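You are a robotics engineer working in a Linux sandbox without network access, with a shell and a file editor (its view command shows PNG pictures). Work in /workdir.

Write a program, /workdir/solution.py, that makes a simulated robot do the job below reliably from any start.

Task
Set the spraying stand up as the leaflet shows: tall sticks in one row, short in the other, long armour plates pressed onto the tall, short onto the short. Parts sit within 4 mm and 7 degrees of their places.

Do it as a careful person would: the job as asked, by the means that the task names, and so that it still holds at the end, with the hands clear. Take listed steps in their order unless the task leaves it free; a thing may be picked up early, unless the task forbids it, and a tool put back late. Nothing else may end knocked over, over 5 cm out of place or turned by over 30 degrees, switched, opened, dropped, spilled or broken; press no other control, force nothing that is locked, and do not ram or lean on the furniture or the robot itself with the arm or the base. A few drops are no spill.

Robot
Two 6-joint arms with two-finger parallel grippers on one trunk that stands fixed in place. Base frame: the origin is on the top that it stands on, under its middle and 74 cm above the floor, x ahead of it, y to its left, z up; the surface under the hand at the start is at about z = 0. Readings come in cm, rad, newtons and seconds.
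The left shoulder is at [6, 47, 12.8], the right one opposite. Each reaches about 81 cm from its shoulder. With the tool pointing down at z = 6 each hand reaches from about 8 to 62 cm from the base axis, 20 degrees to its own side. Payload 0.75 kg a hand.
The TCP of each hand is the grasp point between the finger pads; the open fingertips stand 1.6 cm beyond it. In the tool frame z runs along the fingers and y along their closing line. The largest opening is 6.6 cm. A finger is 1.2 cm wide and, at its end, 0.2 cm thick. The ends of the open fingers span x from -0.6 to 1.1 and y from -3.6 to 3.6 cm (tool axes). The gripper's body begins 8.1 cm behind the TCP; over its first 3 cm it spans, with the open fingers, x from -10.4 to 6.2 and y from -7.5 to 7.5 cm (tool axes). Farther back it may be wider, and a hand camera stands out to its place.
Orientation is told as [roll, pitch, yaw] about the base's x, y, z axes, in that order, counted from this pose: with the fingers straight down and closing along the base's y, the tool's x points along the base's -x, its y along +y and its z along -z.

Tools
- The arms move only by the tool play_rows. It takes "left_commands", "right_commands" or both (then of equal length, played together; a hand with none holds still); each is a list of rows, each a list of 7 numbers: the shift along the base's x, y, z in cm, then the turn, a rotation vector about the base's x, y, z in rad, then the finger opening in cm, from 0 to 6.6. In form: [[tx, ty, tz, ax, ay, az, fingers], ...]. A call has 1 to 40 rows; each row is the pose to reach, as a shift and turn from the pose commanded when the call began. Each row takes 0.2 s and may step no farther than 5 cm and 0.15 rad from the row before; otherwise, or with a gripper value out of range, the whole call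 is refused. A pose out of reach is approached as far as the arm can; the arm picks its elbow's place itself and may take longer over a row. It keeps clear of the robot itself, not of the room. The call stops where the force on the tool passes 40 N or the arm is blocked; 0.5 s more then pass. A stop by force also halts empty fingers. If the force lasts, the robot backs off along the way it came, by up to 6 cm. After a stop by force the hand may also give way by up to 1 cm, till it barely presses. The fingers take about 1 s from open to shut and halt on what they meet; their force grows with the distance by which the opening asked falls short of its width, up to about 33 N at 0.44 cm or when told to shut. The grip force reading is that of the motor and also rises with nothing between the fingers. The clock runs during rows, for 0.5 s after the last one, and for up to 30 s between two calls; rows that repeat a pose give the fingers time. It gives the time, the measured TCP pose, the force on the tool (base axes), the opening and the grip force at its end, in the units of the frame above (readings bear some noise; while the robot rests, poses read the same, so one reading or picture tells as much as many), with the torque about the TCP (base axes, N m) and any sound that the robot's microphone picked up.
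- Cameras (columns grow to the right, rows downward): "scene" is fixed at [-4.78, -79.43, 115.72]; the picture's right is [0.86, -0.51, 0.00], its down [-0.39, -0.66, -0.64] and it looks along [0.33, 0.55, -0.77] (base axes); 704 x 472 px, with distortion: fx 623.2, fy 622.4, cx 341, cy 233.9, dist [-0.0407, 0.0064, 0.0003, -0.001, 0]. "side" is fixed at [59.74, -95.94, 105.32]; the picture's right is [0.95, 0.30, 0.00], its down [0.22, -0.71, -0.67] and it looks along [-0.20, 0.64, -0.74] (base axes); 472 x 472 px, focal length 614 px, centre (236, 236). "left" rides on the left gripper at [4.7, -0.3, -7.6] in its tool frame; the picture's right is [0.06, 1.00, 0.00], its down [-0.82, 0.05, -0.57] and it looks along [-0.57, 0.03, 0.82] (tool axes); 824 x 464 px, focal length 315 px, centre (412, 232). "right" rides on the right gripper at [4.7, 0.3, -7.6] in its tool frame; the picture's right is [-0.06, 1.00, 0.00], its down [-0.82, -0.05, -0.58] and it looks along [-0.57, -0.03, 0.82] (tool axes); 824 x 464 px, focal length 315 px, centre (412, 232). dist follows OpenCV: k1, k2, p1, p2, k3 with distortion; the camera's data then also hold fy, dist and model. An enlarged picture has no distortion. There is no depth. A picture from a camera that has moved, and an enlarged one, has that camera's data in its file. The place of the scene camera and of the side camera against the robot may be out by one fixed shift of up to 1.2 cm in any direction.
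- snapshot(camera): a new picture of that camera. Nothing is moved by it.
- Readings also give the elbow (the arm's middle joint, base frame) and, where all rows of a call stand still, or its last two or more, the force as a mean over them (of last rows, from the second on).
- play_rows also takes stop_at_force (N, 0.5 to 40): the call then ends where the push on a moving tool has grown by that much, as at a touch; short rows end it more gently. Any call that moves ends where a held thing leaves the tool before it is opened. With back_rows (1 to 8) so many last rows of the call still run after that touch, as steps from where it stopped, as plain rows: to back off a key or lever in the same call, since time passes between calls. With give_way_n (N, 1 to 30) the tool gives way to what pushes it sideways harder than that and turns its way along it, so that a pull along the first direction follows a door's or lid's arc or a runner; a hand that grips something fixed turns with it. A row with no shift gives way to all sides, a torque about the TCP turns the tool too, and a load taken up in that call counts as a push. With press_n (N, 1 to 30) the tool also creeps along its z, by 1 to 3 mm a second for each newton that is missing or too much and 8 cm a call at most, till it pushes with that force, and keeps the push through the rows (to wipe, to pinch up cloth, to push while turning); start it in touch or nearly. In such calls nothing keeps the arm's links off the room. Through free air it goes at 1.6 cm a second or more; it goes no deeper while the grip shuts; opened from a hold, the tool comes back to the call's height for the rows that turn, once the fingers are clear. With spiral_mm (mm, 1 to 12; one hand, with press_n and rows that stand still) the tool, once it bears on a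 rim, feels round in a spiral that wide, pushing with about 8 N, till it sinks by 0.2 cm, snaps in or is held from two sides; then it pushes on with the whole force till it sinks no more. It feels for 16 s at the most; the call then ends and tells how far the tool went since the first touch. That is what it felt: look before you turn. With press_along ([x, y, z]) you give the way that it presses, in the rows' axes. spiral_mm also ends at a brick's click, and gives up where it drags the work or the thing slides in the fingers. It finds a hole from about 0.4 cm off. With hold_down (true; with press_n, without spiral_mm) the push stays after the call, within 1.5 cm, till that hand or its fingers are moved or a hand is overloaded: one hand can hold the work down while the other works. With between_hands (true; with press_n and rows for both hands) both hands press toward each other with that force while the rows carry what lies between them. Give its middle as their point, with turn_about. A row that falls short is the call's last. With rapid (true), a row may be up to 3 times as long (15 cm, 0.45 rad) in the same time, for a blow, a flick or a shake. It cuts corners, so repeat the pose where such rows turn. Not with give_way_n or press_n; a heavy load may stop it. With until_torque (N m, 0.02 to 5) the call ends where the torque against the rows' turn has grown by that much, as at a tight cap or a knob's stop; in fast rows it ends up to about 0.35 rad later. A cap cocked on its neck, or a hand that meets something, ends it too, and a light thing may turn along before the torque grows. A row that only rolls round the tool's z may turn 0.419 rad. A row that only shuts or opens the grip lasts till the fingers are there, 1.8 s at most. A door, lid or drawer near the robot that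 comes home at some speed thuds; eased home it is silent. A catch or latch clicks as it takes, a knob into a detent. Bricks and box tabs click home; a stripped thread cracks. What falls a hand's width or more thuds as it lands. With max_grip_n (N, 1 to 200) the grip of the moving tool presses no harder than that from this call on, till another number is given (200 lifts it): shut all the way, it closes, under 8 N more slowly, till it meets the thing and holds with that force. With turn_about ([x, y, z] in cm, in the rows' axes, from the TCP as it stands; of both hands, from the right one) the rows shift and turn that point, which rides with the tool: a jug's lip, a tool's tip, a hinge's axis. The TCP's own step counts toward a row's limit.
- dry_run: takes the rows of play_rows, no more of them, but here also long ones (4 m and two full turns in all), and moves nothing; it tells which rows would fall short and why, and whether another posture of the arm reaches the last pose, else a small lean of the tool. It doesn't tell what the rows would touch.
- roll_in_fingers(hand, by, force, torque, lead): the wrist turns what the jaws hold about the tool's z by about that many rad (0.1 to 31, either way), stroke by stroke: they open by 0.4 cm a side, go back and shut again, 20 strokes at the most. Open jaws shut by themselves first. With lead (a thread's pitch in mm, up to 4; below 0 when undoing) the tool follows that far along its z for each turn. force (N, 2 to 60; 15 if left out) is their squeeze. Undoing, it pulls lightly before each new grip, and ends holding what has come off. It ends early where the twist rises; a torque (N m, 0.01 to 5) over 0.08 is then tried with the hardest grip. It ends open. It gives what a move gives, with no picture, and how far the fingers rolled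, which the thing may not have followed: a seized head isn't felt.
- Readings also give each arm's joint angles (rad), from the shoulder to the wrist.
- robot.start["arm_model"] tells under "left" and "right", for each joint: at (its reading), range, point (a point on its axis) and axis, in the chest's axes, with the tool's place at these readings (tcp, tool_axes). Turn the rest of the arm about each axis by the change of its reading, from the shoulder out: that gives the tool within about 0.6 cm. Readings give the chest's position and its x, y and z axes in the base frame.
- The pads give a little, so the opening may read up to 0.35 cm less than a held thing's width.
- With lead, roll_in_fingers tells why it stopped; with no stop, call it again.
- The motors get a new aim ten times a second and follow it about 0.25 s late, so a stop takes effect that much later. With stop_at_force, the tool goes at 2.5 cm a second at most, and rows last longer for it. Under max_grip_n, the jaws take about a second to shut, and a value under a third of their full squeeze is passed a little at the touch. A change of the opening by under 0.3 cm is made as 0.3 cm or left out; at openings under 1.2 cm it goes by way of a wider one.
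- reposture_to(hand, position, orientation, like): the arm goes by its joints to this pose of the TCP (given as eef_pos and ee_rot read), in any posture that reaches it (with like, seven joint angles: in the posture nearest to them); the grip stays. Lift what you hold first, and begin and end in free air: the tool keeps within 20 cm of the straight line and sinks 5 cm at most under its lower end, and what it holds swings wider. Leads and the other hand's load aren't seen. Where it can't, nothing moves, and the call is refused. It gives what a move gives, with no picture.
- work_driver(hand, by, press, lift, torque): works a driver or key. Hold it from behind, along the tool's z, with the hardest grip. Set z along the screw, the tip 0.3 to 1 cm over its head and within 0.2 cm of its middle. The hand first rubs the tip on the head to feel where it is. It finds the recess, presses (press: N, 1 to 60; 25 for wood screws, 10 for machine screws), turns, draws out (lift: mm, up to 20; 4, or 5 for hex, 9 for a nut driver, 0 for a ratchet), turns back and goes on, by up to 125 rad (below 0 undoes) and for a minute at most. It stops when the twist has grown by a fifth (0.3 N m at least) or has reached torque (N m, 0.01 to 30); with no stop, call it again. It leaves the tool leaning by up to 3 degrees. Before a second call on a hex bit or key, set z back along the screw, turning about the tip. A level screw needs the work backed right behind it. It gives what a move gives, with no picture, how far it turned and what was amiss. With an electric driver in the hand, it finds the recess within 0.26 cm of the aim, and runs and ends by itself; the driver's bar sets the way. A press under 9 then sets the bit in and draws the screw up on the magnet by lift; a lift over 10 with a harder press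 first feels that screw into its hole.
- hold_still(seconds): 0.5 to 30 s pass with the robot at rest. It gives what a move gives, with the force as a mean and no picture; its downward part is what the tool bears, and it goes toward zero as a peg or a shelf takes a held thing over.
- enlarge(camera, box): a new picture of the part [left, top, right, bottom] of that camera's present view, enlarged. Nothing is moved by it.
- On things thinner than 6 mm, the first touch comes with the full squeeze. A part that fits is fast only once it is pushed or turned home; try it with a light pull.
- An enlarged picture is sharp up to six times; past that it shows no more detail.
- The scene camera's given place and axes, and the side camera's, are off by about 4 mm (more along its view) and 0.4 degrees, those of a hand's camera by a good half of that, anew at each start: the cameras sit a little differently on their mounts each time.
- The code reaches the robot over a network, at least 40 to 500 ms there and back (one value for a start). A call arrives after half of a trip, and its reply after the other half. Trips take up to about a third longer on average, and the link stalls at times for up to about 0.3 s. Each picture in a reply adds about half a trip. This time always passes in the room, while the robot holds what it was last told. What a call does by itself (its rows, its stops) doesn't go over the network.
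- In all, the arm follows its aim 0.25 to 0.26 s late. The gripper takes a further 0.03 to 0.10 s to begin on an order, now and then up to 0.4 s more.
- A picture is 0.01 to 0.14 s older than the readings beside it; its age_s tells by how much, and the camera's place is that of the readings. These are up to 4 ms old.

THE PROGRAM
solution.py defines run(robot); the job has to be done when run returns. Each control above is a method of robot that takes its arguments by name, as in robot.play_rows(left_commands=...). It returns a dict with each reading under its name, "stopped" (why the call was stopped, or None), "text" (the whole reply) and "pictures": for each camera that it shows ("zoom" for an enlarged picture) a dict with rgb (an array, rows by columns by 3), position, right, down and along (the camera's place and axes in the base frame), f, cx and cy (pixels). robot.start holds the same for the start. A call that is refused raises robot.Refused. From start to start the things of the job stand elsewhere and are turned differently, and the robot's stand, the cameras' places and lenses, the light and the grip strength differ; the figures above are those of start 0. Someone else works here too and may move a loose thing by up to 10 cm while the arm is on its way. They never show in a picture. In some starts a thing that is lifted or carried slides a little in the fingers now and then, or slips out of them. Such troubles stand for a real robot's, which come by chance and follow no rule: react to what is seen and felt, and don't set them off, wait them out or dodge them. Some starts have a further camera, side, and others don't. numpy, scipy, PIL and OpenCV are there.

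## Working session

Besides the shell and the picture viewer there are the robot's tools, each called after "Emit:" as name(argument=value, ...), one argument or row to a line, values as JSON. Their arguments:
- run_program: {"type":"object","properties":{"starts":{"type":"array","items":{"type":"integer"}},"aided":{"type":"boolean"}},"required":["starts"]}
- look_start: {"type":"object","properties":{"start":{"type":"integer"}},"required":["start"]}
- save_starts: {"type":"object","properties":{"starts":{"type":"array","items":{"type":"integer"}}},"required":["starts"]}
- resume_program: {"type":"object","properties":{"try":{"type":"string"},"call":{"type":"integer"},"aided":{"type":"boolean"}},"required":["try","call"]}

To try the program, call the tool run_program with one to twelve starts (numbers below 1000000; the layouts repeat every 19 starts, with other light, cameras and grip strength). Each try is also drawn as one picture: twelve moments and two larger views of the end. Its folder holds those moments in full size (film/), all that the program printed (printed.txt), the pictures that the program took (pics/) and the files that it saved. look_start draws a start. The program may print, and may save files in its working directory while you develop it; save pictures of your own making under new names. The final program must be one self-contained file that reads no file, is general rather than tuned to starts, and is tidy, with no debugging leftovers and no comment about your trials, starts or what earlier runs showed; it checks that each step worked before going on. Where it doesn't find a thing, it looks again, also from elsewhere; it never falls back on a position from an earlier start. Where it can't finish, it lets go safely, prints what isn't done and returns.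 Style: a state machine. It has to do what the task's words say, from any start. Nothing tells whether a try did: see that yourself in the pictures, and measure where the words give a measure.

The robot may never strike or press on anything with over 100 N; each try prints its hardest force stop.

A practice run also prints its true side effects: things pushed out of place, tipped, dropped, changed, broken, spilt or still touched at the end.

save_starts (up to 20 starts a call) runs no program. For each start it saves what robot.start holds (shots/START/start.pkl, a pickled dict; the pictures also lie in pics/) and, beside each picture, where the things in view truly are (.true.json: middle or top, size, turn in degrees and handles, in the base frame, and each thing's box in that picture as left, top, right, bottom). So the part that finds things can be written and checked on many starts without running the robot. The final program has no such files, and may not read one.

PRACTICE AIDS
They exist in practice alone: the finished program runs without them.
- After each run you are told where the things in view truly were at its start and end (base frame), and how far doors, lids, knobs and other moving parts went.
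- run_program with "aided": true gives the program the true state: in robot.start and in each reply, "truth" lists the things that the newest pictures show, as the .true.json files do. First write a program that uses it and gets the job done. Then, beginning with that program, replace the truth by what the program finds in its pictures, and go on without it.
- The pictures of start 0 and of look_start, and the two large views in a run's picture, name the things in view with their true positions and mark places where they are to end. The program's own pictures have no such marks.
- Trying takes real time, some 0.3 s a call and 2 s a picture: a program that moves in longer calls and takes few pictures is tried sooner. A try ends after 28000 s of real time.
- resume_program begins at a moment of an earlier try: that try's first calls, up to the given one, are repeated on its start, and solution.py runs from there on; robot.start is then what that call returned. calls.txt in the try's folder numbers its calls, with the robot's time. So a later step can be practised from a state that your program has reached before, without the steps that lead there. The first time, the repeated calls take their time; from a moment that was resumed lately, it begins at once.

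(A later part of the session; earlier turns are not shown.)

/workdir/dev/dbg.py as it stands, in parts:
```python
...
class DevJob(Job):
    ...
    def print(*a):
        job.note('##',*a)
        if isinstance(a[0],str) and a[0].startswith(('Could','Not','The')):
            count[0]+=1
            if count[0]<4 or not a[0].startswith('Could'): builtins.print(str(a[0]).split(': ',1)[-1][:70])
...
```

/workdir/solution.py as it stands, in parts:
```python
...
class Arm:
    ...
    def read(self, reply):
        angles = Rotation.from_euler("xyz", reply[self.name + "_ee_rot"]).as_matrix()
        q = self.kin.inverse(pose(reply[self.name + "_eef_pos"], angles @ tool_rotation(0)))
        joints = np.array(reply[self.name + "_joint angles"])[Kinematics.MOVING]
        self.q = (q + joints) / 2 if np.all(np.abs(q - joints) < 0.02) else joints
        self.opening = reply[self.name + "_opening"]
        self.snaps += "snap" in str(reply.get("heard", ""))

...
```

```bash
cd /workdir; grep -n "left the tool\|passed its limit" runs/049_start{193,197,203}/calls.txt | cut -c1-300; head -c 600 runs/049_start193/calls.txt; ls runs/049_start193/pics | wc -l; sed -n 86,230p src/25_arm.py
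```

```text
1 4.8 s play_rows
2 8.4 s play_rows
3 8.4 s snapshot
4 12.5 s play_rows
5 12.6 s snapshot
6 16.5 s play_rows
7 19.7 s play_rows
8 19.8 s snapshot
9 24.1 s play_rows
10 24.1 s snapshot
11 26.3 s play_rows
12 26.4 s snapshot
13 30.1 s play_rows
14 30.2 s snapshot
15 32.6 s play_rows
16 36.4 s play_rows
17 36.5 s snapshot
18 40.7 s play_rows
19 40.8 s snapshot
20 44.7 s play_rows
21 47.9 s play_rows
22 47.9 s snapshot
23 52.3 s play_rows
24 52.3 s snapshot
25 54.5 s play_rows
26 54.5 s snapshot
27 58.3 s play_rows
28 58.3 s snapshot
29 89.3 s play_rows
30 92.2 s play_rows
31 92.3 s snapshot
32 97576
    def camera_in_tool(self, errors=None):
        errors = self.calibration.errors(self.name) if errors is None else errors
        return nudged(self.eye, errors[Calibration.EYE])

    @property
    def tool(self):
        return self.tool_at(self.q)

    def joints_for(self, T):
        """The joint readings at which the tool truly has the poses T."""
        errors = self.calibration.errors(self.name)
        q = self.kin.inverse(shifted(np.asarray(T), -errors[Calibration.BASE]))
        return q - self._bias(q - errors[Calibration.OFFSET], errors)

    def bones(self, q):
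        """The true tool poses, and the places of shoulder, elbow and wrist."""
        errors = self.calibration.errors(self.name)
        tools, points, _ = self.kin.chain(q + self._bias(q, errors))
        return shifted(tools, errors[Calibration.BASE]), points[..., [1, 2, 4], :] + errors[Calibration.BASE]

    def play(self, commands):
        """Sends joint commands as rows; returns why the call stopped, or None."""
        origin, poses = self.kin.forward(self.command), self.kin.forward(commands)
        rows = np.c_[poses[:, :3, 3] - origin[:3, 3], rotvec(poses[:, :3, :3] @ origin[:3, :3].T),
                     np.full(len(poses), self.grip)]
        reply = self.robot.play_rows(**{self.name + "_commands": rows.tolist()})
        self.read(reply)
        stopped = reply["stopped"] or next((reply[key] for key in reply if "out of reach" in key), None)
        self.command = self.q if stopped else commands[-1]
        return stopped

    def run(self, commands):
        for part in np.array_split(np.array(commands), -(-len(commands) // 22)):
            stopped = self.play(part)
            if stopped:
                raise Trouble(f"the {self.name} arm was stopped: {stopped}")

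    def _eased(self, a, b, speed):
        """Joint commands from a to b, gentle at both ends and within the limits of a row."""
        poses = self.kin.forward(np.linspace(a, b, 21))
        shift = np.linalg.norm(np.diff(poses[:, :3, 3], axis=0), axis=1).max() * 20
        turn = np.linalg.norm(rotvec(poses[1:, :3, :3] @ poses[:-1, :3, :3].swapaxes(1, 2)), axis=1).max() * 20
        count = max(1, int(np.ceil(max(shift / speed, turn / 0.135))))
        pace = np.ones(1) if count == 1 else np.r_[0.5, np.ones(count - 1), 0.5]
        return list(a + (np.cumsum(pace) / pace.sum())[:, None] * (b - a))

    def move(self, waypoints, speed=4.0):
        """Moves through joint waypoints, each command leading its goal by the joint's friction."""
        if not np.all(np.isfinite(waypoints)):
            raise Trouble(f"a pose is out of the {self.name} arm's reach")
        start = q = self.q
        lead, commands = self.command - q, []
        for goal in waypoints:
            command = q + lead
            lead = lead + (np.sign(goal - q) * self.FRICTION - lead) * ramp(np.abs(goal - q), 0.0008, 0.003)
            commands += self._eased(command, goal + lead, speed)
            q = goal
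        lead = lead * self.STICKING
        self.run(commands + commands[-1:] + [q + lead])
        lag = np.clip(self.command - self.q, -self.FRICTION, self.FRICTION)
        self.command = self.q + np.where(np.abs(q - start) > 0.015, lead, lag)

    def glide(self, T, speed=1.5):
        """Moves the tool straight to the pose T."""
        start, way = self.tool, offset(self.tool, T)
        count = int(np.ceil(max(np.linalg.norm(way[:3]) / 1.5, np.linalg.norm(way[3:]) / 0.1, 1)))
        self.move(self.joints_for([nudged(start, way * k / count) for k in range(1, count + 1)]), speed)

    def _levers(self, point):
        """How a point of the tool moves with each joint."""
        tool, pivots, axes = self.kin.chain(self.q)
        return np.cross(axes, apply(tool, point) - pivots).T

    def _sidestep(self, point, target):
        """The change, in the joints that stick least, that brings a point of the tool plumb over target."""
        ease = np.array([1.0, 0.0, 0.0, 1.5, 2.0, 0.0])
        J = self._levers(point)[:2] * ease
        return ease * (J.T @ np.linalg.solve(J @ J.T + 9 * np.eye(2), (target - apply(self.tool, point))[:2]))

    def trim(self, point, target, tolerance=0.1):
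        for _ in range(3):
            if np.linalg.norm((target - apply(self.tool, point))[:2]) > tolerance:
                self.move([self.q + self._sidestep(point, target)], speed=1.0)

    def creep(self, point, target, stride=0.5):
        """Takes a point of the tool up or down to target in short steps that keep it plumb; stops if held up.

        On its way down the arm drifts towards its shoulder, so each step aims farther out by what the last ones missed.
        """
        way, stalls = np.sign(target[2] - apply(self.tool, point)[2]), 0
        outward = (way < 0) * unit((target - self.kin.shoulder) * [1, 1, 0])
        while stalls < 2:
            height = apply(self.tool, point)[2]
            left = way * (target[2] - height)
            if left < 0.12:
                break
            step = left / np.ceil(left / stride) + 0.2 * (stalls > 0 and left > 0.45)
            here, there = self.joints_for([self.tool, shifted(self.tool, way * step * EZ)])
            self.move([self.q + there - here + 0.8 * self._sidestep(point, target + self.drift * outward)], speed=0.6)
            self.drift = np.clip(self.drift + 0.5 * (target - apply(self.tool, point)) @ outward, -0.1, 0.4)
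            stalls = 0 if way * (apply(self.tool, point)[2] - height) > 0.3 * step else stalls + 1

    def settle(self, T, point, speed=1.0):
        """Glides to the pose T and brings a point of the tool to its place there; returns the miss."""
        target = apply(T, point)
        for _ in range(2):
            self.glide(T, speed)
            if abs(apply(self.tool, point)[2] - target[2]) < 0.12:
                break
        self.trim(point, target)
        if abs(apply(self.tool, point)[2] - target[2]) > 0.22:
            self.creep(point, target)
        if apply(self.tool, point)[2] - target[2] > 0.12:
            self.relax()
        return np.linalg.norm(apply(self.tool, point) - target)

    def push(self, point, height, forces):
        """Presses a point of the tool down on something about so high, by each force in turn, and keeps it plumb."""
        tool, start, levers = self.kin.forward(self.q), apply(self.tool, point), self._levers(point)
        aside, drop = np.zeros(2), min(height - start[2], 0)
        for force in forces:
            give = -levers[2] * force / self.STIFFNESS
            command = (self.kin.inverse(shifted(tool, np.r_[aside, drop]))
                       + give + np.tanh(give / self.FRICTION) * self.FRICTION)
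            self.run([(command + self.command) / 2, command, command])
            yield force
            gone = apply(self.tool, point) - start
            aside, drop = aside - 0.5 * gone[:2], gone[2]

    def relax(self):
        self.run(self._eased(self.command, self.q, 1.5))

        self.grip = float(min(opening, WIDE_OPEN))
        self.run([self.command] * 3)
```

View /workdir/runs/049_start193/film.png

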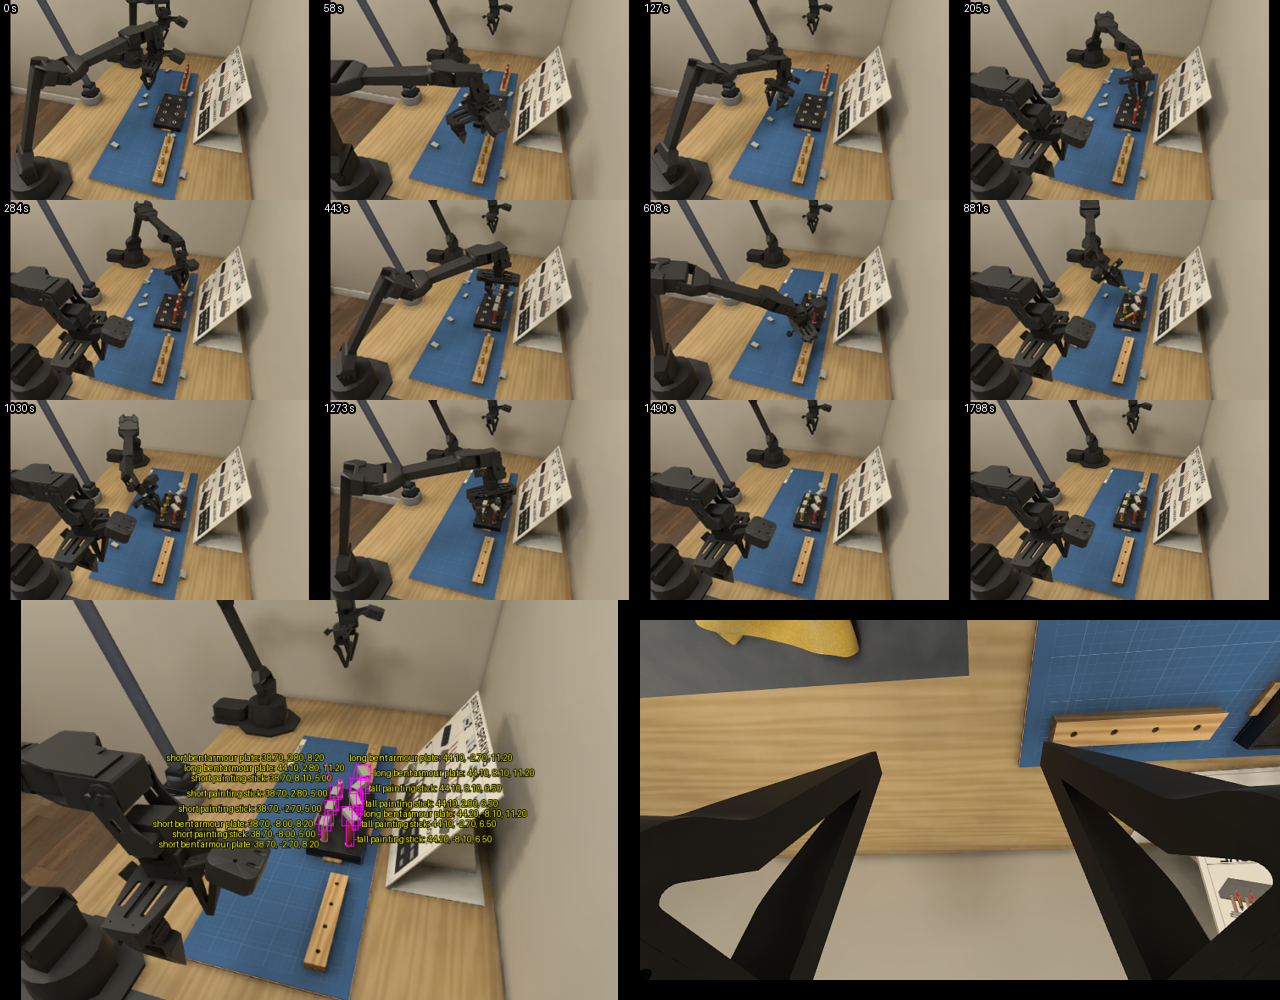

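```bash
cd /workdir && cmp solution.py runs/049_start192/solution.py && echo same && wc -l solution.py src/*.py && python3 -c "import ast;ast.parse(open('solution.py').read());print('parses')" && grep -n "open(\|pickle\|truth\|imwrite\|np.save" solution.py | head
```

```text
same
  2774 solution.py
   140 src/10_head.py
   116 src/20_kin.py
   222 src/25_arm.py
   229 src/30_view.py
   198 src/40_locate.py
   460 src/50_things.py
   381 src/60_world.py
   389 src/70_plan.py
   102 src/80_hold.py
   537 src/90_job.py
  5548 total
parses
```

```bash
cd /workdir && cat src/90_job.py
```

```text
# -------------------------------------------------------- the state machine

class State(enum.Enum):
    ORIENT = "calibrate the arms and find the fixtures"
    CHOOSE = "decide which part goes where next"
    SEARCH = "look for parts that are not accounted for"
    SHOVE = "push a lying stick to where the hand has room"
    APPROACH = "hover over the part and measure it"
    GRIP = "close the fingers on the part"
    CARRY = "bring the part over its place"
    ALIGN = "line the part up just above its place"
    INSERT = "put a stick into its hole"
    PRESS = "press a plate onto its stick"
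    SET_DOWN = "lay a part on the mat"
    LAY_ASIDE = "get rid of a part that is held badly"
    RELEASE = "let go and draw back"
    CHECK = "see that the part is where it was put"
    THUMB = "press a stiff plate home with the shut fingers"
    TURN = "turn a mounted plate into line"
    INSPECT = "look over the whole stand"
    RECOVER = "get clear after a step went wrong"
    FINISH = "park the arms and report"


class Job:
    # Tool poses for the first looks, for the left arm: offset from the mat's middle, yaw and lean in degrees.
    SURVEY = [((0, 37, 25), -90, -10), ((-8, 25, 22), 0, -15), ((-10, 20, 20), -180, -5),
              ((4, 17, 20), -70, 5), ((-6, 22, 17), -45, 20), ((6, 32, 20), 40, 0)]
    MAX_TROUBLES, MAX_SEARCHES, MAX_INSPECTIONS, MAX_STATES = 40, 14, 16, 1200
    MAX_FAILURES = 5
    MAX_TOUCH_UPS = {State.THUMB: 3, State.TURN: 12}
    MAX_SHOVES = 12
    SKEW_TOLERANCE = 3.5 * DEG

    def __init__(self, robot):
        self.robot = robot
        self.random = np.random.default_rng(0)
        self.balance = {name: white_balance(picture["rgb"]) for name, picture in robot.start["pictures"].items()}
        self.world = self.locator = self.arm = None
        self.leg = self.stroke = self.hold = self.place = self.goal = None
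        self.twist, self.opening = np.eye(4), WIDE_OPEN
        self.troubles = self.searches = self.shoves = self.inspections = 0
        self.cleared, self.inspected, self.touch_ups = set(), set(), collections.Counter()

    def run(self):
        state = State.ORIENT
        for _ in range(self.MAX_STATES):
            state = self.step(state)
            if state is State.FINISH or self.troubles > self.MAX_TROUBLES:
                break
        if self.hold:
            self.step(State.LAY_ASIDE)
        self.step(State.FINISH)

    def step(self, state):
        try:
            return getattr(self, state.name.lower())()
        except (Trouble, ValueError, self.robot.Refused) as trouble:
            print(f"Could not {state.value}: {trouble}")
            self.troubles += 1
            return State.FINISH if state is State.ORIENT else State.RECOVER

    # Looking and moving

    def look(self):
        name = self.arm.name
        picture = self.robot.snapshot(camera=name)["pictures"][name]
        if self.balance[name] is None:
            self.balance[name] = white_balance(picture["rgb"])
        view = View(picture, next(cast for cast in (self.balance[name], *self.balance.values()) if cast is not None))
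        view.marks = self.locator.locate(self.arm, view)
        return view

    def try_travel(self, T, opening=None):
        """Takes the tool to the pose T, if there is a free way; empty fingers open so far."""
        arm = self.arm
        balls = self.hold.balls() if self.hold else hand_balls(max(arm.opening, opening))
        waypoints = Room(self.world, arm).path(arm.joints_for(T), balls)
        if waypoints is not None:
            arm.grip = arm.grip if self.hold else opening
            arm.move(waypoints)
        return waypoints is not None

    def travel(self, T, opening=None):
        if not self.try_travel(T, opening):
            raise Trouble(f"there is no free way for the {self.arm.name} arm")

    def park(self):
        self.travel(pose(self.arm.kin.shoulder + (27, 0, 11), tool_rotation(0, 10 * DEG)), self.arm.grip)

    def use(self, arm):
        """Makes this arm the one at work; the other one waits at its own side."""
        if self.arm not in (None, arm):
            self.park()
        self.arm = arm

    def look_at(self, points, weights):
        vantage = find_vantage(self.world, points, weights, self.arm, self.random)
        if vantage is None:
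            raise Trouble("no arm can get a view")
        self.use(vantage[0])
        self.travel(vantage[1], WIDE_OPEN)
        return self.look()

    def seek_mat(self):
        """Seeks the mat with the fixed cameras and, failing that, with those on the hands and in new pictures."""
        pictures = dict(self.robot.start["pictures"])
        for cameras in 2 * [("scene", "side"), ("left", "right")]:
            names = [name for name in cameras if self.balance.get(name) is not None]
            mat = find_mat([View(pictures[name], self.balance[name]) for name in names]) if names else None
            if mat is not None:
                return mat
            pictures.update({name: self.robot.snapshot(camera=name)["pictures"][name] for name in names})
        raise Trouble("the mat does not show")

    def survey(self, arm, jitter):
        self.use(arm)
        views = []
        for shift, yaw, lean in self.SURVEY:
            position = self.world.mat[:3, 3] + np.multiply(shift, (1, arm.side, 1))
            position[:2] += self.random.uniform(-jitter, jitter, 2)
            self.travel(pose(position, tool_rotation(yaw * arm.side * DEG, lean * DEG)), WIDE_OPEN)
            views.append(self.look())
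        return [view for view in views if view.marks]

    def find_fixtures(self, views):
        """Seeks the stand, the racks and the leaflet in these views; tells whether stand and racks are known now."""
        world = self.world
        if not self.locator.stand_known:
            stand = find_stand(views, world.mat)
            if stand is None:
                return False
            world.calibration.x[:3], self.locator.stand_known = stand, True
        for kind in (TALL_STICK, SHORT_STICK):
            rack = None if kind in world.racks else find_rack(views, world.mat, kind)
            if rack is not None:
                world.add_rack(kind, rack, views)
        world.leaflet = find_leaflet(views, world.mat)
        return len(world.racks) == 2

    def measure_hold(self, strict=True):
        """Looks how the part sits in the fingers; unless strict, it is enough that they feel it."""
        view = self.look()
        if self.hold.lost or (not self.hold.measure(view, self.world) and strict):
            raise Trouble(f"the {self.hold.kind.name} does not show in the fingers")
        return view

    def place_pose(self):
        """The pose in which the held part is to be let go."""
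        return (self.world.seat(*self.place.mount) if self.place.mount else self.place.T) @ self.twist

    def over_place(self, height):
        """The point so far above where the held part's foot is to end."""
        return apply(self.place_pose(), (height - self.hold.kind.half[2]) * EZ)

    def miss(self):
        """How far the held part's foot is beside its place, and how far above it."""
        gap = apply(self.arm.tool, self.hold.foot) - self.over_place(0)
        return np.linalg.norm(gap[:2]), gap[2]

    def check_on_pin(self):
        """Looks whether the held plate sits squarely on its stick."""
        hold = self.hold
        self.world.scan(self.measure_hold())
        if self.miss()[1] < -0.4:
            self.world.strike_off((hold.kind.stick, self.place.mount[1]))
        if not self.world.is_ready(hold.kind, self.place):
            raise Trouble(f"the {hold.kind.name} finds no stick under it")
        if not is_near(self.arm.tool @ hold.T, self.place_pose(), 0.5, 10 * DEG):
            raise Trouble(f"the {hold.kind.name} does not go onto its pin")

    def bring_over(self, place):
        """Carries the held part over this place, if that is ready for it and in reach."""
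        hold, room = self.hold, Room(self.world, self.arm)
        grasps = Grasps([(inv(hold.T), hold.width, 0.0, hold.firm)])
        reach = Reach([room], hold.kind, place, grasps, (0,) if place.mount or place.in_hole else hold.kind.SETTLING)
        reach.check(0, 0)
        if np.isinf(reach.best[0, 0]) or not self.world.is_ready(hold.kind, place):
            return False
        chosen, self.opening = reach.choices[0, 0]
        self.place, self.twist = place, inv(place.T) @ chosen
        return self.try_travel(shifted(chosen @ inv(hold.T), LIFT * EZ))

    def reach_mounted(self, T):
        """Hovers over the mounted plate in question as if it had the pose T; returns the leg that grips it so."""
        part = self.world.mounted[self.place.mount]
        self.inspected.clear()
        self.leg = leg = find_handle(self.world, part, Place(T, in_hole=True))
        if leg is None:
            raise Trouble(f"the {part.kind.name} is out of reach")
        self.use(leg.arm)
        self.travel(backed(T @ leg.grasp, BACK_OFF), leg.opening)
        self.look()
        return leg

    # Choosing

    def blocked_later(self):
        """A leg that moves a plate from where the growing rows would wall it in, or None."""
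        world, later = self.world, copy.copy(self.world)
        stand = Solids([(world.calibration.stand, (*STAND_HALF, STAND_TOP))])
        for part in world.loose:
            kind, earlier = part.kind, list(STEPS)[:list(STEPS).index(part.kind)]
            pending = {place.mount: Part(other, place.T) for other in earlier for place in world.open_places(other)}
            if isinstance(kind, Stick) or not pending or part in self.cleared or stand.distance(part.centre) > 5.9:
                continue
            later.loose = [other for other in world.loose if other.kind not in earlier]
            later.mounted = {**world.mounted, **pending}
            now, then = (Planner(state, kind, [part]).route(state.resting_places(kind), direct=True)
                         for state in (world, later))
            if now and (then is None or then.cost > now.cost + 1.5) and part.failures < 3:
                return Planner(world, kind, [part]).route(world.resting_places(kind, upright=True)) or now
            self.cleared.add(part)
        return None

    def next_leg(self, kind):
        """The next leg towards the place that is begun or, else, the one that is hardest to fill."""
        world = self.world
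        parts = [part for part in world.loose if part.kind is kind and part.failures < self.MAX_FAILURES]
        planner = Planner(world, kind, parts)
        places = [place for place in world.open_places(kind) if world.is_free(kind, place.T)]
        for choice in ([place for place in places if place.mount == self.goal], places):
            routes = [(leg, place) for place in choice for leg in [planner.route([place])] if leg]
            if routes:
                leg, place = max(routes, key=lambda route: route[0].cost)
                self.goal = place.mount
                return leg
        for part in world.loose:
            if not all(world.is_free(kind, place.T, only=part) for place in world.open_places(kind)):
                return Planner(world, part.kind, [part]).route(world.resting_places(part.kind))
        return None

    def next_stroke(self):
        """A lying stick that can be pushed along, the arm for it and its first and last pose; or None."""
        lying = [part for part in self.world.loose if isinstance(part.kind, Stick) and not part.upright]
        return next(((part, *stroke) for part in lying for stroke in [find_shove(self.world, part)] if stroke), None)

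    def touch_up(self):
        """The state that sets right a mounted plate which is not home or not in line, or None."""
        for mount, part in self.world.mounted.items():
            needs = {State.THUMB: not part.home, State.TURN: abs(self.world.skew(mount)) > self.SKEW_TOLERANCE}
            for state, most in self.MAX_TOUCH_UPS.items():
                if isinstance(part.kind, Plate) and needs[state] and self.touch_ups[part, state] < most:
                    self.touch_ups[part, state] += 1
                    self.place = Place(self.world.seat(*mount), mount=mount)
                    return state
        return None

    # States

    def orient(self):
        mat = self.seek_mat()
        calibration = Calibration(("left", "right"), np.r_[mat[:2, 3], 0])
        arms = [Arm(self.robot, name, calibration) for name in ("left", "right")]
        self.world, self.locator, self.arm = World(calibration, mat, arms), Locator(calibration, mat, arms), arms[1]
        views = {arm: [] for arm in arms}
        for turn, arm in enumerate(3 * arms):
            views[arm] = views[arm][-3:] + self.survey(arm, 3.0 * (turn > 1))
            seen = sum(views.values(), [])
            if min(map(len, views.values())) >= 3 and self.find_fixtures(seen):
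                self.world.suspect()
                for view in seen:
                    self.world.scan(view)
                return State.CHOOSE
        raise Trouble("the stand or a rack of sticks does not show")

    def choose(self):
        world, self.leg = self.world, None
        kind = next((kind for kind in STEPS if world.open_places(kind)), None)
        state = self.touch_up()
        if state or kind is None:
            return state or State.INSPECT
        if any(world.missing(kind) > 0 for kind in STEPS) and self.searches < self.MAX_SEARCHES:
            return State.SEARCH
        self.leg = self.blocked_later() or self.next_leg(kind)
        if self.leg:
            return State.APPROACH
        self.stroke = self.next_stroke() if self.shoves < self.MAX_SHOVES else None
        if self.stroke:
            return State.SHOVE
        self.searches, self.troubles = 0, self.troubles + 5
        world.loose = [part for part in world.loose if part.kind.colour != kind.colour]
        world.suspect()
        raise Trouble(f"no {kind.name} is in sight and in reach")

    def search(self):
        world = self.world
        self.searches += 1
        doubtful = [part.centre + 0.7 * EZ for part in world.loose if isinstance(part.kind, Plate)
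                    and part.best_scale < (17 if world.missing(part.kind) < 0 else 12)]
        world.scan(self.look_at(np.vstack([world.cells, *doubtful]), np.r_[world.unseen + 1e-6, [3.0] * len(doubtful)]))
        if all(world.missing(kind) <= 0 for kind in STEPS):
            self.searches = 0
        return State.CHOOSE

    def shove(self):
        world, (part, arm, start, end) = self.world, self.stroke
        self.shoves += 1
        self.inspected.clear()
        self.use(arm)
        self.travel(backed(start, BACK_OFF), 0.0)
        before = part.T
        if not world.study(part, self.look()):
            world.forget(part)
            raise Trouble(f"the {part.kind.name} does not show where it was")
        if np.linalg.norm(part.centre - before[:3, 3]) < 0.45 and abs(part.T[:3, 2] @ before[:3, 2]) > np.cos(5 * DEG):
            if arm.settle(start, TIPS) > 0.7:
                raise Trouble(f"the fingers do not get down behind the {part.kind.name}")
            self.searches = 0
            world.forget(part)
            arm.glide(end, speed=0.3)
            arm.glide(backed(arm.tool, BACK_OFF))
            world.scan(self.look())
        return State.CHOOSE

    def approach(self):
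        leg, world = self.leg, self.world
        part, kind = leg.part, leg.part.kind
        part.failures += 0.4
        self.inspected.clear()
        self.use(leg.arm)
        for _ in range(3):
            hover = backed(part.T @ leg.grasp, BACK_OFF)
            self.travel(hover, leg.opening)
            view = self.look()
            if not world.study(part, view):
                world.forget(part)
                raise Trouble(f"the {kind.name} does not show where it was")
            world.scan(view)
            leg.opening = Room(world, self.arm, part).opening_for(part.T @ leg.grasp, leg.width)
            if part not in world.loose or part.kind is not kind or leg.opening is None:
                break
            if is_near(hover, backed(part.T @ leg.grasp, BACK_OFF), 1.0, 8 * DEG):
                return State.GRIP
        return State.CHOOSE

    def grip(self):
        leg, arm, part = self.leg, self.arm, self.leg.part
        part.failures += 0.6
        arm.grip, before = leg.opening, part.T
        arm.glide(backed(part.T @ leg.grasp, 2.2))
        if not self.world.study(part, self.look()) or not is_near(before, part.T, 0.6, 10 * DEG):
            raise Trouble(f"the {part.kind.name} is not where it was")
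        if arm.settle(part.T @ leg.grasp, Hold.PADS[:3, 3]) > 0.5:
            raise Trouble(f"the fingers do not get down to the {part.kind.name}")
        hold = Hold(arm, part, leg.width)
        arm.set_grip(0)
        if not leg.width - 0.45 < arm.opening < leg.width + 0.6:
            raise Trouble(f"the fingers closed to {arm.opening} cm on a {part.kind.name}")
        self.hold, self.place, self.twist = hold, leg.place, np.eye(4)
        self.world.loose.remove(part)
        if self.world.is_sunk(part.kind, part.T):
            arm.creep(hold.pinch, part.centre * [1, 1, 0] + (apply(arm.tool, hold.pinch)[2] + 1.2) * EZ, stride=0.65)
        for tool in Room(self.world, arm).way_up(hold, part.centre[2] + LIFT - apply(arm.tool, hold.T[:3, 3])[2]):
            arm.glide(tool, speed=1.0)
        return State.CARRY

    def carry(self):
        hold, world, goal = self.hold, self.world, self.leg.place
        hold.attempts += 1
        if hold.attempts > 9:
            return State.LAY_ASIDE
        self.measure_hold(strict=False)
        places = [goal] + (world.open_places(hold.kind) if goal.mount else []) if hold.attempts <= 6 else []
        return State.ALIGN if any(map(self.bring_over, places + world.resting_places(hold.kind))) else State.LAY_ASIDE

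    def align(self):
        hold, arm, place = self.hold, self.arm, self.place
        before = hold.T
        self.world.scan(self.measure_hold(strict=False))
        if not is_near(before, hold.T, 0.8, 8 * DEG) or not self.world.is_ready(hold.kind, place):
            return State.CARRY
        if not (place.mount or place.in_hole):
            return State.SET_DOWN
        if np.linalg.norm(offset(self.place_pose(), arm.tool @ hold.T)[3:]) > 2 * DEG or self.miss()[0] > 0.5:
            arm.glide(shifted(self.place_pose() @ inv(hold.T), (LIFT - 0.3) * EZ), speed=1.0)
        stick = isinstance(hold.kind, Stick)
        arm.creep(hold.foot, self.over_place(0.4 + (Stick.PEG if stick else Stick.PIN)), stride=0.7)
        for _ in range(3):
            self.measure_hold()
            if self.miss()[0] < 0.17:
                return State.INSERT if stick else State.PRESS
            arm.trim(hold.foot, self.over_place(0))
        raise Trouble(f"the {hold.kind.name} does not come over its place")

    def insert(self):
        """The stick is led all the way in and set plumb, so that it neither falls nor springs when it is let go."""
        hold, arm = self.hold, self.arm
        self.world.calibration.loosen_stand()
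        arm.creep(hold.foot, self.over_place(Stick.PEG - 0.8))
        self.measure_hold()
        aside, height = self.miss()
        if aside > 0.4 or height > Stick.PEG - 0.35:
            raise Trouble(f"the {hold.kind.name} misses its hole")
        target = self.over_place(np.linalg.norm(hold.pinch - hold.foot) - 0.05)
        arm.creep(hold.pinch, target)
        arm.trim(hold.pinch, target, tolerance=0.14)
        return State.RELEASE

    def press(self):
        hold, arm = self.hold, self.arm
        self.world.calibration.loosen_stand()
        arm.creep(hold.foot, self.over_place(0))
        if not hold.snapped:
            self.check_on_pin()
            for _ in arm.push(hold.foot, self.over_place(0.25)[2], (6, 9, 12, 15, 18, 20, 22, 24, 26)):
                if hold.snapped or not -0.45 < self.miss()[1] < 0.65:
                    break
            arm.relax()
        if not hold.snapped:
            self.check_on_pin()
        hold.part.home = hold.snapped
        return State.RELEASE

    def set_down(self):
        self.arm.settle(shifted(self.place_pose() @ inv(self.hold.T), 0.08 * EZ), self.hold.T[:3, 3])
        return State.RELEASE

    def lay_aside(self):
        arm, hold = self.arm, self.hold
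        tool = next((tool for tool in find_drops(self.world, hold) if self.try_travel(shifted(tool, LIFT * EZ))), None)
        self.look()
        if tool is None:
            below = [shifted(arm.tool, -depth * EZ) for depth in np.arange(0, 30, 0.2)]
            gaps = np.minimum(*Room(self.world, arm).gaps(arm.joints_for(below), hold.balls()))
            tool = below[np.argmin(gaps > 0.2)]
        arm.settle(tool, hold.T[:3, 3])
        arm.set_grip(arm.opening + 1.5)
        self.hold, self.searches = None, 0
        self.world.suspect(apply(arm.tool, hold.T[:3, 3]))
        arm.glide(backed(arm.tool, BACK_OFF))
        self.world.scan(self.look())
        return State.CHOOSE

    def release(self):
        arm, part, place = self.arm, self.hold.part, self.place
        self.hold = self.leg = None
        part.T, part.sights, part.failures = place.T, [], 0
        if place.mount:
            self.world.mounted[place.mount] = part
        else:
            self.world.loose.append(part)
        arm.set_grip(self.opening)
        arm.glide(backed(arm.tool, BACK_OFF))
        return State.CHECK

    def check(self):
        view = self.look()
        if self.place.mount:
            self.world.verify(self.place.mount, view)
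        self.world.scan(view)
        return State.CHOOSE

    def thumb(self):
        leg = self.reach_mounted(self.place.T)
        arm, part, seat, snaps = self.arm, leg.part, self.world.seat(*self.place.mount), self.arm.snaps
        arm.set_grip(0)
        tool, top = seat @ leg.grasp, apply(seat, part.kind.half * EZ)
        tip = min(finger_corners(0, 1, FINGER[:1])[::2], key=lambda corner: apply(tool, corner)[2])
        arm.glide(shifted(tool, top + 1.4 * EZ - apply(tool, tip)), speed=1.0)
        arm.trim(tip, top)
        arm.creep(tip, top + 0.6 * EZ)
        if np.linalg.norm((apply(arm.tool, tip) - top)[:2]) > 0.35:
            raise Trouble(f"the fingers do not come over the {part.kind.name}")
        try:
            for _ in arm.push(tip, top[2] + 0.2, range(8, 37, 4)):
                if arm.snaps > snaps or apply(arm.tool, tip)[2] < top[2] - 0.6:
                    break
            arm.relax()
        finally:
            part.home = arm.snaps > snaps
        arm.glide(shifted(backed(arm.tool, BACK_OFF - 2), EZ))
        arm.set_grip(WIDE_OPEN)
        return State.CHECK

    def turn(self):
        """Fingers that shut on a plate's sides turn it, with its stick, into line with themselves."""
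        mount = self.place.mount
        skew = self.world.skew(mount)
        twist = flat_pose(0, 0, skew - np.clip(skew, -20 * DEG, 20 * DEG))
        leg = self.reach_mounted(self.place.T @ twist)
        arm, aim = self.arm, self.world.seat(*mount) @ twist
        arm.glide(backed(aim @ leg.grasp, 2.2))
        if arm.settle(aim @ leg.grasp, Hold.PADS[:3, 3]) > 0.4:
            raise Trouble(f"the fingers do not get round the {leg.part.kind.name}")
        arm.set_grip(0)
        arm.set_grip(leg.opening)
        leg.part.T = aim
        arm.glide(backed(arm.tool, BACK_OFF))
        return State.CHECK

    def inspect(self):
        world = self.world
        waiting = [mount for mount in world.mounted if isinstance(mount[0], Plate) and mount not in self.inspected]
        if not waiting or self.inspections >= self.MAX_INSPECTIONS:
            return State.FINISH
        self.inspections += 1
        tops = np.array([world.seat(*mount)[:3, 3] + 0.8 * EZ for mount in waiting])
        view = self.look_at(tops, np.ones(len(tops)))
        self.inspected.update(mount for mount in waiting if world.verify(mount, view))
        return State.CHOOSE

    def recover(self):
        arm, hold = self.arm, self.hold
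        if hold and not hold.lost:
            aside, height = self.miss()
            if hold.snapped and self.place.mount and aside < 2 and height < 1:
                hold.part.home = True
                return State.RELEASE
            if aside < 2 and height < LIFT - 0.5:
                arm.creep(hold.foot, apply(arm.tool, hold.foot) + (LIFT - max(height, 0)) * EZ)
            return State.CARRY
        if hold:
            self.hold, self.searches = None, 0
            self.world.suspect(arm.tool[:3, 3])
        elif self.leg:
            self.world.failed_grasps.append((self.leg.arm, self.leg.part.T @ self.leg.grasp))
        arm.set_grip(max(arm.opening + 1.0, 3.0))
        hemmed_in = np.minimum(*Room(self.world, arm).gaps(arm.q, hand_balls(arm.opening))) < 1.5
        if hemmed_in and arm.kin.comfort(arm.joints_for(backed(arm.tool, 4.0))) > 0:
            arm.glide(backed(arm.tool, 4.0))
        self.world.scan(self.look())
        return State.CHOOSE

    def finish(self):
        mounted = self.world.mounted if self.world else {}
        undone = [f"{kind.name} {hole % 4 + 1}" for kind, holes in STEPS.items() for hole in holes
                  if (kind, hole) not in mounted or (isinstance(kind, Plate) and not (
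                      mounted[kind, hole].home and abs(self.world.skew((kind, hole))) < 7 * DEG))]
        print("Not done: " + ", ".join(undone) if undone else "The stand is set up.")
        if self.arm:
            self.park()
        return State.FINISH


def run(robot):
    Job(robot).run()
```

```bash
cd /workdir && ls runs | tail -14 && cat runs/049_start193/printed.txt | tail -40
```

```text
048_start36
048_start37
049_start192
049_start193
049_start194
049_start195
049_start196
049_start197
049_start198
049_start199
049_start200
049_start201
049_start202
049_start203
Could not press a plate onto its stick: the right arm was stopped: stopped in row 3 (right hand): the held thing left the tool; the commanded pose is now the measured one
Could not decide which part goes where next: no short plate is in sight and in reach
Could not decide which part goes where next: no short plate is in sight and in reach
Could not decide which part goes where next: no short plate is in sight and in reach
Could not decide which part goes where next: no short plate is in sight and in reach
Could not decide which part goes where next: no short plate is in sight and in reach
Could not hover over the part and measure it: the short plate does not show where it was
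Could not hover over the part and measure it: the short plate does not show where it was
Could not decide which part goes where next: no short plate is in sight and in reach
Could not decide which part goes where next: no short plate is in sight and in reach
Not done: short plate 4
```

```bash
cd /workdir && ls runs/049_start193 && ls runs/049_start193/pics | wc -l && grep -n "" runs/049_start193/calls.txt | sed -n 1,5p && wc -l runs/049_start193/calls.txt && ls runs/049_start193/pics | grep png | tail -150 | tr '\n' ' '
```

```text
calls.txt
film
film.png
pics
printed.txt
solution.py
576
1:1 4.8 s play_rows
2:2 8.4 s play_rows
3:3 8.4 s snapshot
4:4 12.5 s play_rows
5:5 12.6 s snapshot
913 runs/049_start193/calls.txt
530_left.png 532_left.png 537_left.png 542_left.png 546_right.png 548_right.png 558_right.png 560_right.png 566_right.png 570_left.png 572_left.png 578_left.png 582_left.png 588_left.png 590_left.png 592_left.png 600_left.png 603_left.png 606_left.png 609_left.png 612_left.png 617_left.png 621_right.png 623_right.png 627_right.png 629_right.png 631_right.png 638_right.png 647_right.png 649_right.png 651_right.png 656_right.png 658_right.png 662_right.png 665_right.png 668_right.png 676_right.png 679_right.png 681_right.png 685_right.png 687_right.png 693_right.png 697_left.png 699_left.png 705_left.png 707_left.png 710_left.png 715_left.png 723_left.png 725_left.png 727_left.png 731_right.png 733_right.png 736_left.png 738_left.png 740_left.png 744_right.png 747_right.png 750_left.png 752_left.png 755_right.png 757_right.png 759_right.png 761_right.png 763_right.png 765_right.png 768_left.png 770_left.png 772_left.png 777_right.png 779_right.png 781_right.png 784_left.png 786_left.png 788_left.png 791_right.png 793_right.png 796_left.png 798_left.png 800_left.png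 802_left.png 805_right.png 808_right.png 811_left.png 814_right.png 816_right.png 818_right.png 821_left.png 823_left.png 825_left.png 828_right.png 831_left.png 834_right.png 836_right.png 838_right.png 840_right.png 844_left.png 846_left.png 848_left.png 851_right.png 853_right.png 856_left.png 858_left.png 861_right.png 863_right.png 865_right.png 868_left.png 871_right.png 873_right.png 875_right.png 878_right.png 880_right.png 883_left.png 886_right.png 888_right.png 890_right.png 893_left.png 895_left.png 897_left.png 901_right.png 903_right.png 905_right.png 907_right.png 911_left.png 915_left.png 918_right.png 920_right.png 922_right.png 924_right.png 927_left.png 929_left.png 932_left.png 934_left.png 936_left.png 938_left.png 940_left.png 942_left.png 945_right.png 947_right.png 949_right.png 951_right.png 955_left.png 957_left.png 960_left.png 963_left.png 966_right.png 968_right.png 970_right.png 972_right.png 974_right.png 
```

```bash
cd /workdir && cat src/25_arm.py
```

```text
# -------------------------------------------------------------------- arms

WIDE_OPEN = 6.6
FINGER_TIP = 1.65
TIPS = np.array([0.15, 0, FINGER_TIP])
# Cross-sections of a finger in tool axes: z, x from, x to, gap behind the pad, thickness.
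FINGER = np.array([[FINGER_TIP, -0.35, 0.7, 0.0, 0.2], [0.0, -1.0, 0.95, 0.05, 0.9], [-2.0, -2.0, 1.45, 0.2, 1.8],
                   [-4.6, -3.2, 2.5, 0.4, 2.7], [-5.6, -3.0, 2.4, 0.4, 2.7]])
# Balls that cover the rest of the hand, in tool axes: x, y, z, radius.
HAND_BODY = np.array([[x, y, -8.6, 1.7] for x in (-1.4, 1.4) for y in np.linspace(-6.3, 6.3, 8)]
                     + [[4.8, y, -8.7, 1.9] for y in (-0.7, 0.7)] + [[3.2, 0, -11.0, 2.2]]
                     + [[x, 0, -11.7, 3.0] for x in (-4.5, -7.3, -10.0)]
                     + [[0, y, -12.0, 3.3] for y in (-2, 2)] + [[0, 0, -16.0, 3.5], [0, 0, -20.0, 4.0]])


def finger_corners(opening, side, sections=FINGER):
    return np.array([[x, side * (opening / 2 + y), z]
                     for z, x0, x1, y0, y1 in sections for x in (x0, x1) for y in (y0, y1)])


def finger_skin():
    """Small balls spread over the surface of the shut finger on the +y side."""
    balls = []
    for z in (FINGER_TIP, 1.0, 0.3, -0.5, -1.3, -2.2, -3.3, -4.6, -6.2):
        x0, x1, y0, y1 = (np.interp(-z, -FINGER[:, 0], FINGER[:, k]) for k in range(1, 5))
        balls += [[x, y, z, 0.2 * ramp(-z, 0, 4)]
                  for x in np.linspace(x0, x1, int((x1 - x0) / 1.3) + 2) for y in (y0, y1)]
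    return np.array(balls)


FINGER_SKIN = finger_skin()


def hand_balls(opening):
    finger = FINGER_SKIN + [0, opening / 2, 0, 0]
    return np.vstack([finger, finger * [1, -1, 1, 1], HAND_BODY])


class Arm:
    """One arm: where its hand truly is, and moves that allow for the joints' friction and give."""
    FRICTION = np.array([2.5, 10.5, 7.5, 3.0, 3.0, 2.5]) * 1e-3
    STICKING = np.array([0, 1, 1, 0, 0, 0])
    STIFFNESS = np.array([90, 280, 340, 60, 220, 50]) * 100.0

    def __init__(self, robot, name, calibration):
        self.robot, self.name, self.calibration = robot, name, calibration
        start = robot.start
        self.kin = Kinematics(start["arm_model"][name], np.array(start["chest position"]))
        self.side = np.sign(self.kin.shoulder[1])
        self.grip = WIDE_OPEN
        self.snaps = self.looks = 0
        self.drift = 0.1
        self.read(start)
        self.eye = inv(self.kin.forward(self.q)) @ camera_pose(start["pictures"][name])
        self.command = self.q_seen = self.q

    def read(self, reply):
        angles = Rotation.from_euler("xyz", reply[self.name + "_ee_rot"]).as_matrix()
        q = self.kin.inverse(pose(reply[self.name + "_eef_pos"], angles @ tool_rotation(0)))
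        joints = np.array(reply[self.name + "_joint angles"])[Kinematics.MOVING]
        self.q = (q + joints) / 2 if np.all(np.abs(q - joints) < 0.02) else joints
        self.opening = reply[self.name + "_opening"]
        self.snaps += "snap" in str(reply.get("heard", ""))

    def read_camera(self, camera):
        """Takes the joints' state from a picture's camera pose, and averages the camera's place on the hand."""
        self.looks += 1
        if self.looks < 6:
            self.eye = nudged(self.eye, offset(self.eye, inv(self.kin.forward(self.q)) @ camera) / (self.looks + 1))
        q = self.kin.inverse(camera @ inv(self.eye))
        self.q = q if np.all(np.abs(q - self.q) < 0.02) else self.q
        self.calibration.forget_play(self.name, self.q - self.q_seen)
        self.q_seen = self.q

    def _bias(self, q, errors):
        C = Calibration
        return errors[..., C.OFFSET] + errors[..., C.PLAY] + errors[..., C.SAG] * self.kin.gravity_arms(q)

    def tool_at(self, q, errors=None):
        """The true tool pose at these joint readings."""
        errors = self.calibration.errors(self.name) if errors is None else errors
        T = self.kin.forward(q + self._bias(q, errors))
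        T[..., :3, 3] += errors[..., Calibration.BASE]
        return T

    def camera_in_tool(self, errors=None):
        errors = self.calibration.errors(self.name) if errors is None else errors
        return nudged(self.eye, errors[Calibration.EYE])

    @property
    def tool(self):
        return self.tool_at(self.q)

    def joints_for(self, T):
        """The joint readings at which the tool truly has the poses T."""
        errors = self.calibration.errors(self.name)
        q = self.kin.inverse(shifted(np.asarray(T), -errors[Calibration.BASE]))
        return q - self._bias(q - errors[Calibration.OFFSET], errors)

    def bones(self, q):
        """The true tool poses, and the places of shoulder, elbow and wrist."""
        errors = self.calibration.errors(self.name)
        tools, points, _ = self.kin.chain(q + self._bias(q, errors))
        return shifted(tools, errors[Calibration.BASE]), points[..., [1, 2, 4], :] + errors[Calibration.BASE]

    def play(self, commands):
        """Sends joint commands as rows; returns why the call stopped, or None."""
        origin, poses = self.kin.forward(self.command), self.kin.forward(commands)
        rows = np.c_[poses[:, :3, 3] - origin[:3, 3], rotvec(poses[:, :3, :3] @ origin[:3, :3].T),
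                     np.full(len(poses), self.grip)]
        reply = self.robot.play_rows(**{self.name + "_commands": rows.tolist()})
        self.read(reply)
        stopped = reply["stopped"] or next((reply[key] for key in reply if "out of reach" in key), None)
        self.command = self.q if stopped else commands[-1]
        return stopped

    def run(self, commands):
        for part in np.array_split(np.array(commands), -(-len(commands) // 22)):
            stopped = self.play(part)
            if stopped:
                raise Trouble(f"the {self.name} arm was stopped: {stopped}")

    def _eased(self, a, b, speed):
        """Joint commands from a to b, gentle at both ends and within the limits of a row."""
        poses = self.kin.forward(np.linspace(a, b, 21))
        shift = np.linalg.norm(np.diff(poses[:, :3, 3], axis=0), axis=1).max() * 20
        turn = np.linalg.norm(rotvec(poses[1:, :3, :3] @ poses[:-1, :3, :3].swapaxes(1, 2)), axis=1).max() * 20
        count = max(1, int(np.ceil(max(shift / speed, turn / 0.135))))
        pace = np.ones(1) if count == 1 else np.r_[0.5, np.ones(count - 1), 0.5]
        return list(a + (np.cumsum(pace) / pace.sum())[:, None] * (b - a))

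    def move(self, waypoints, speed=4.0):
        """Moves through joint waypoints, each command leading its goal by the joint's friction."""
        if not np.all(np.isfinite(waypoints)):
            raise Trouble(f"a pose is out of the {self.name} arm's reach")
        start = q = self.q
        lead, commands = self.command - q, []
        for goal in waypoints:
            command = q + lead
            lead = lead + (np.sign(goal - q) * self.FRICTION - lead) * ramp(np.abs(goal - q), 0.0008, 0.003)
            commands += self._eased(command, goal + lead, speed)
            q = goal
        lead = lead * self.STICKING
        self.run(commands + commands[-1:] + [q + lead])
        lag = np.clip(self.command - self.q, -self.FRICTION, self.FRICTION)
        self.command = self.q + np.where(np.abs(q - start) > 0.015, lead, lag)

    def glide(self, T, speed=1.5):
        """Moves the tool straight to the pose T."""
        start, way = self.tool, offset(self.tool, T)
        count = int(np.ceil(max(np.linalg.norm(way[:3]) / 1.5, np.linalg.norm(way[3:]) / 0.1, 1)))
        self.move(self.joints_for([nudged(start, way * k / count) for k in range(1, count + 1)]), speed)

    def _levers(self, point):
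        """How a point of the tool moves with each joint."""
        tool, pivots, axes = self.kin.chain(self.q)
        return np.cross(axes, apply(tool, point) - pivots).T

    def _sidestep(self, point, target):
        """The change, in the joints that stick least, that brings a point of the tool plumb over target."""
        ease = np.array([1.0, 0.0, 0.0, 1.5, 2.0, 0.0])
        J = self._levers(point)[:2] * ease
        return ease * (J.T @ np.linalg.solve(J @ J.T + 9 * np.eye(2), (target - apply(self.tool, point))[:2]))

    def trim(self, point, target, tolerance=0.1):
        for _ in range(3):
            if np.linalg.norm((target - apply(self.tool, point))[:2]) > tolerance:
                self.move([self.q + self._sidestep(point, target)], speed=1.0)

    def creep(self, point, target, stride=0.5):
        """Takes a point of the tool up or down to target in short steps that keep it plumb; stops if held up.

        On its way down the arm drifts towards its shoulder, so each step aims farther out by what the last ones missed.
        """
        way, stalls = np.sign(target[2] - apply(self.tool, point)[2]), 0
        outward = (way < 0) * unit((target - self.kin.shoulder) * [1, 1, 0])
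        while stalls < 2:
            height = apply(self.tool, point)[2]
            left = way * (target[2] - height)
            if left < 0.12:
                break
            step = left / np.ceil(left / stride) + 0.2 * (stalls > 0 and left > 0.45)
            here, there = self.joints_for([self.tool, shifted(self.tool, way * step * EZ)])
            self.move([self.q + there - here + 0.8 * self._sidestep(point, target + self.drift * outward)], speed=0.6)
            self.drift = np.clip(self.drift + 0.5 * (target - apply(self.tool, point)) @ outward, -0.1, 0.4)
            stalls = 0 if way * (apply(self.tool, point)[2] - height) > 0.3 * step else stalls + 1

    def settle(self, T, point, speed=1.0):
        """Glides to the pose T and brings a point of the tool to its place there; returns the miss."""
        target = apply(T, point)
        for _ in range(2):
            self.glide(T, speed)
            if abs(apply(self.tool, point)[2] - target[2]) < 0.12:
                break
        self.trim(point, target)
        if abs(apply(self.tool, point)[2] - target[2]) > 0.22:
            self.creep(point, target)
        if apply(self.tool, point)[2] - target[2] > 0.12:
            self.relax()
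        return np.linalg.norm(apply(self.tool, point) - target)

    def push(self, point, height, forces):
        """Presses a point of the tool down on something about so high, by each force in turn, and keeps it plumb."""
        tool, start, levers = self.kin.forward(self.q), apply(self.tool, point), self._levers(point)
        aside, drop = np.zeros(2), min(height - start[2], 0)
        for force in forces:
            give = -levers[2] * force / self.STIFFNESS
            command = (self.kin.inverse(shifted(tool, np.r_[aside, drop]))
                       + give + np.tanh(give / self.FRICTION) * self.FRICTION)
            self.run([(command + self.command) / 2, command, command])
            yield force
            gone = apply(self.tool, point) - start
            aside, drop = aside - 0.5 * gone[:2], gone[2]

    def relax(self):
        self.run(self._eased(self.command, self.q, 1.5))

        self.grip = float(min(opening, WIDE_OPEN))
        self.run([self.command] * 3)
```

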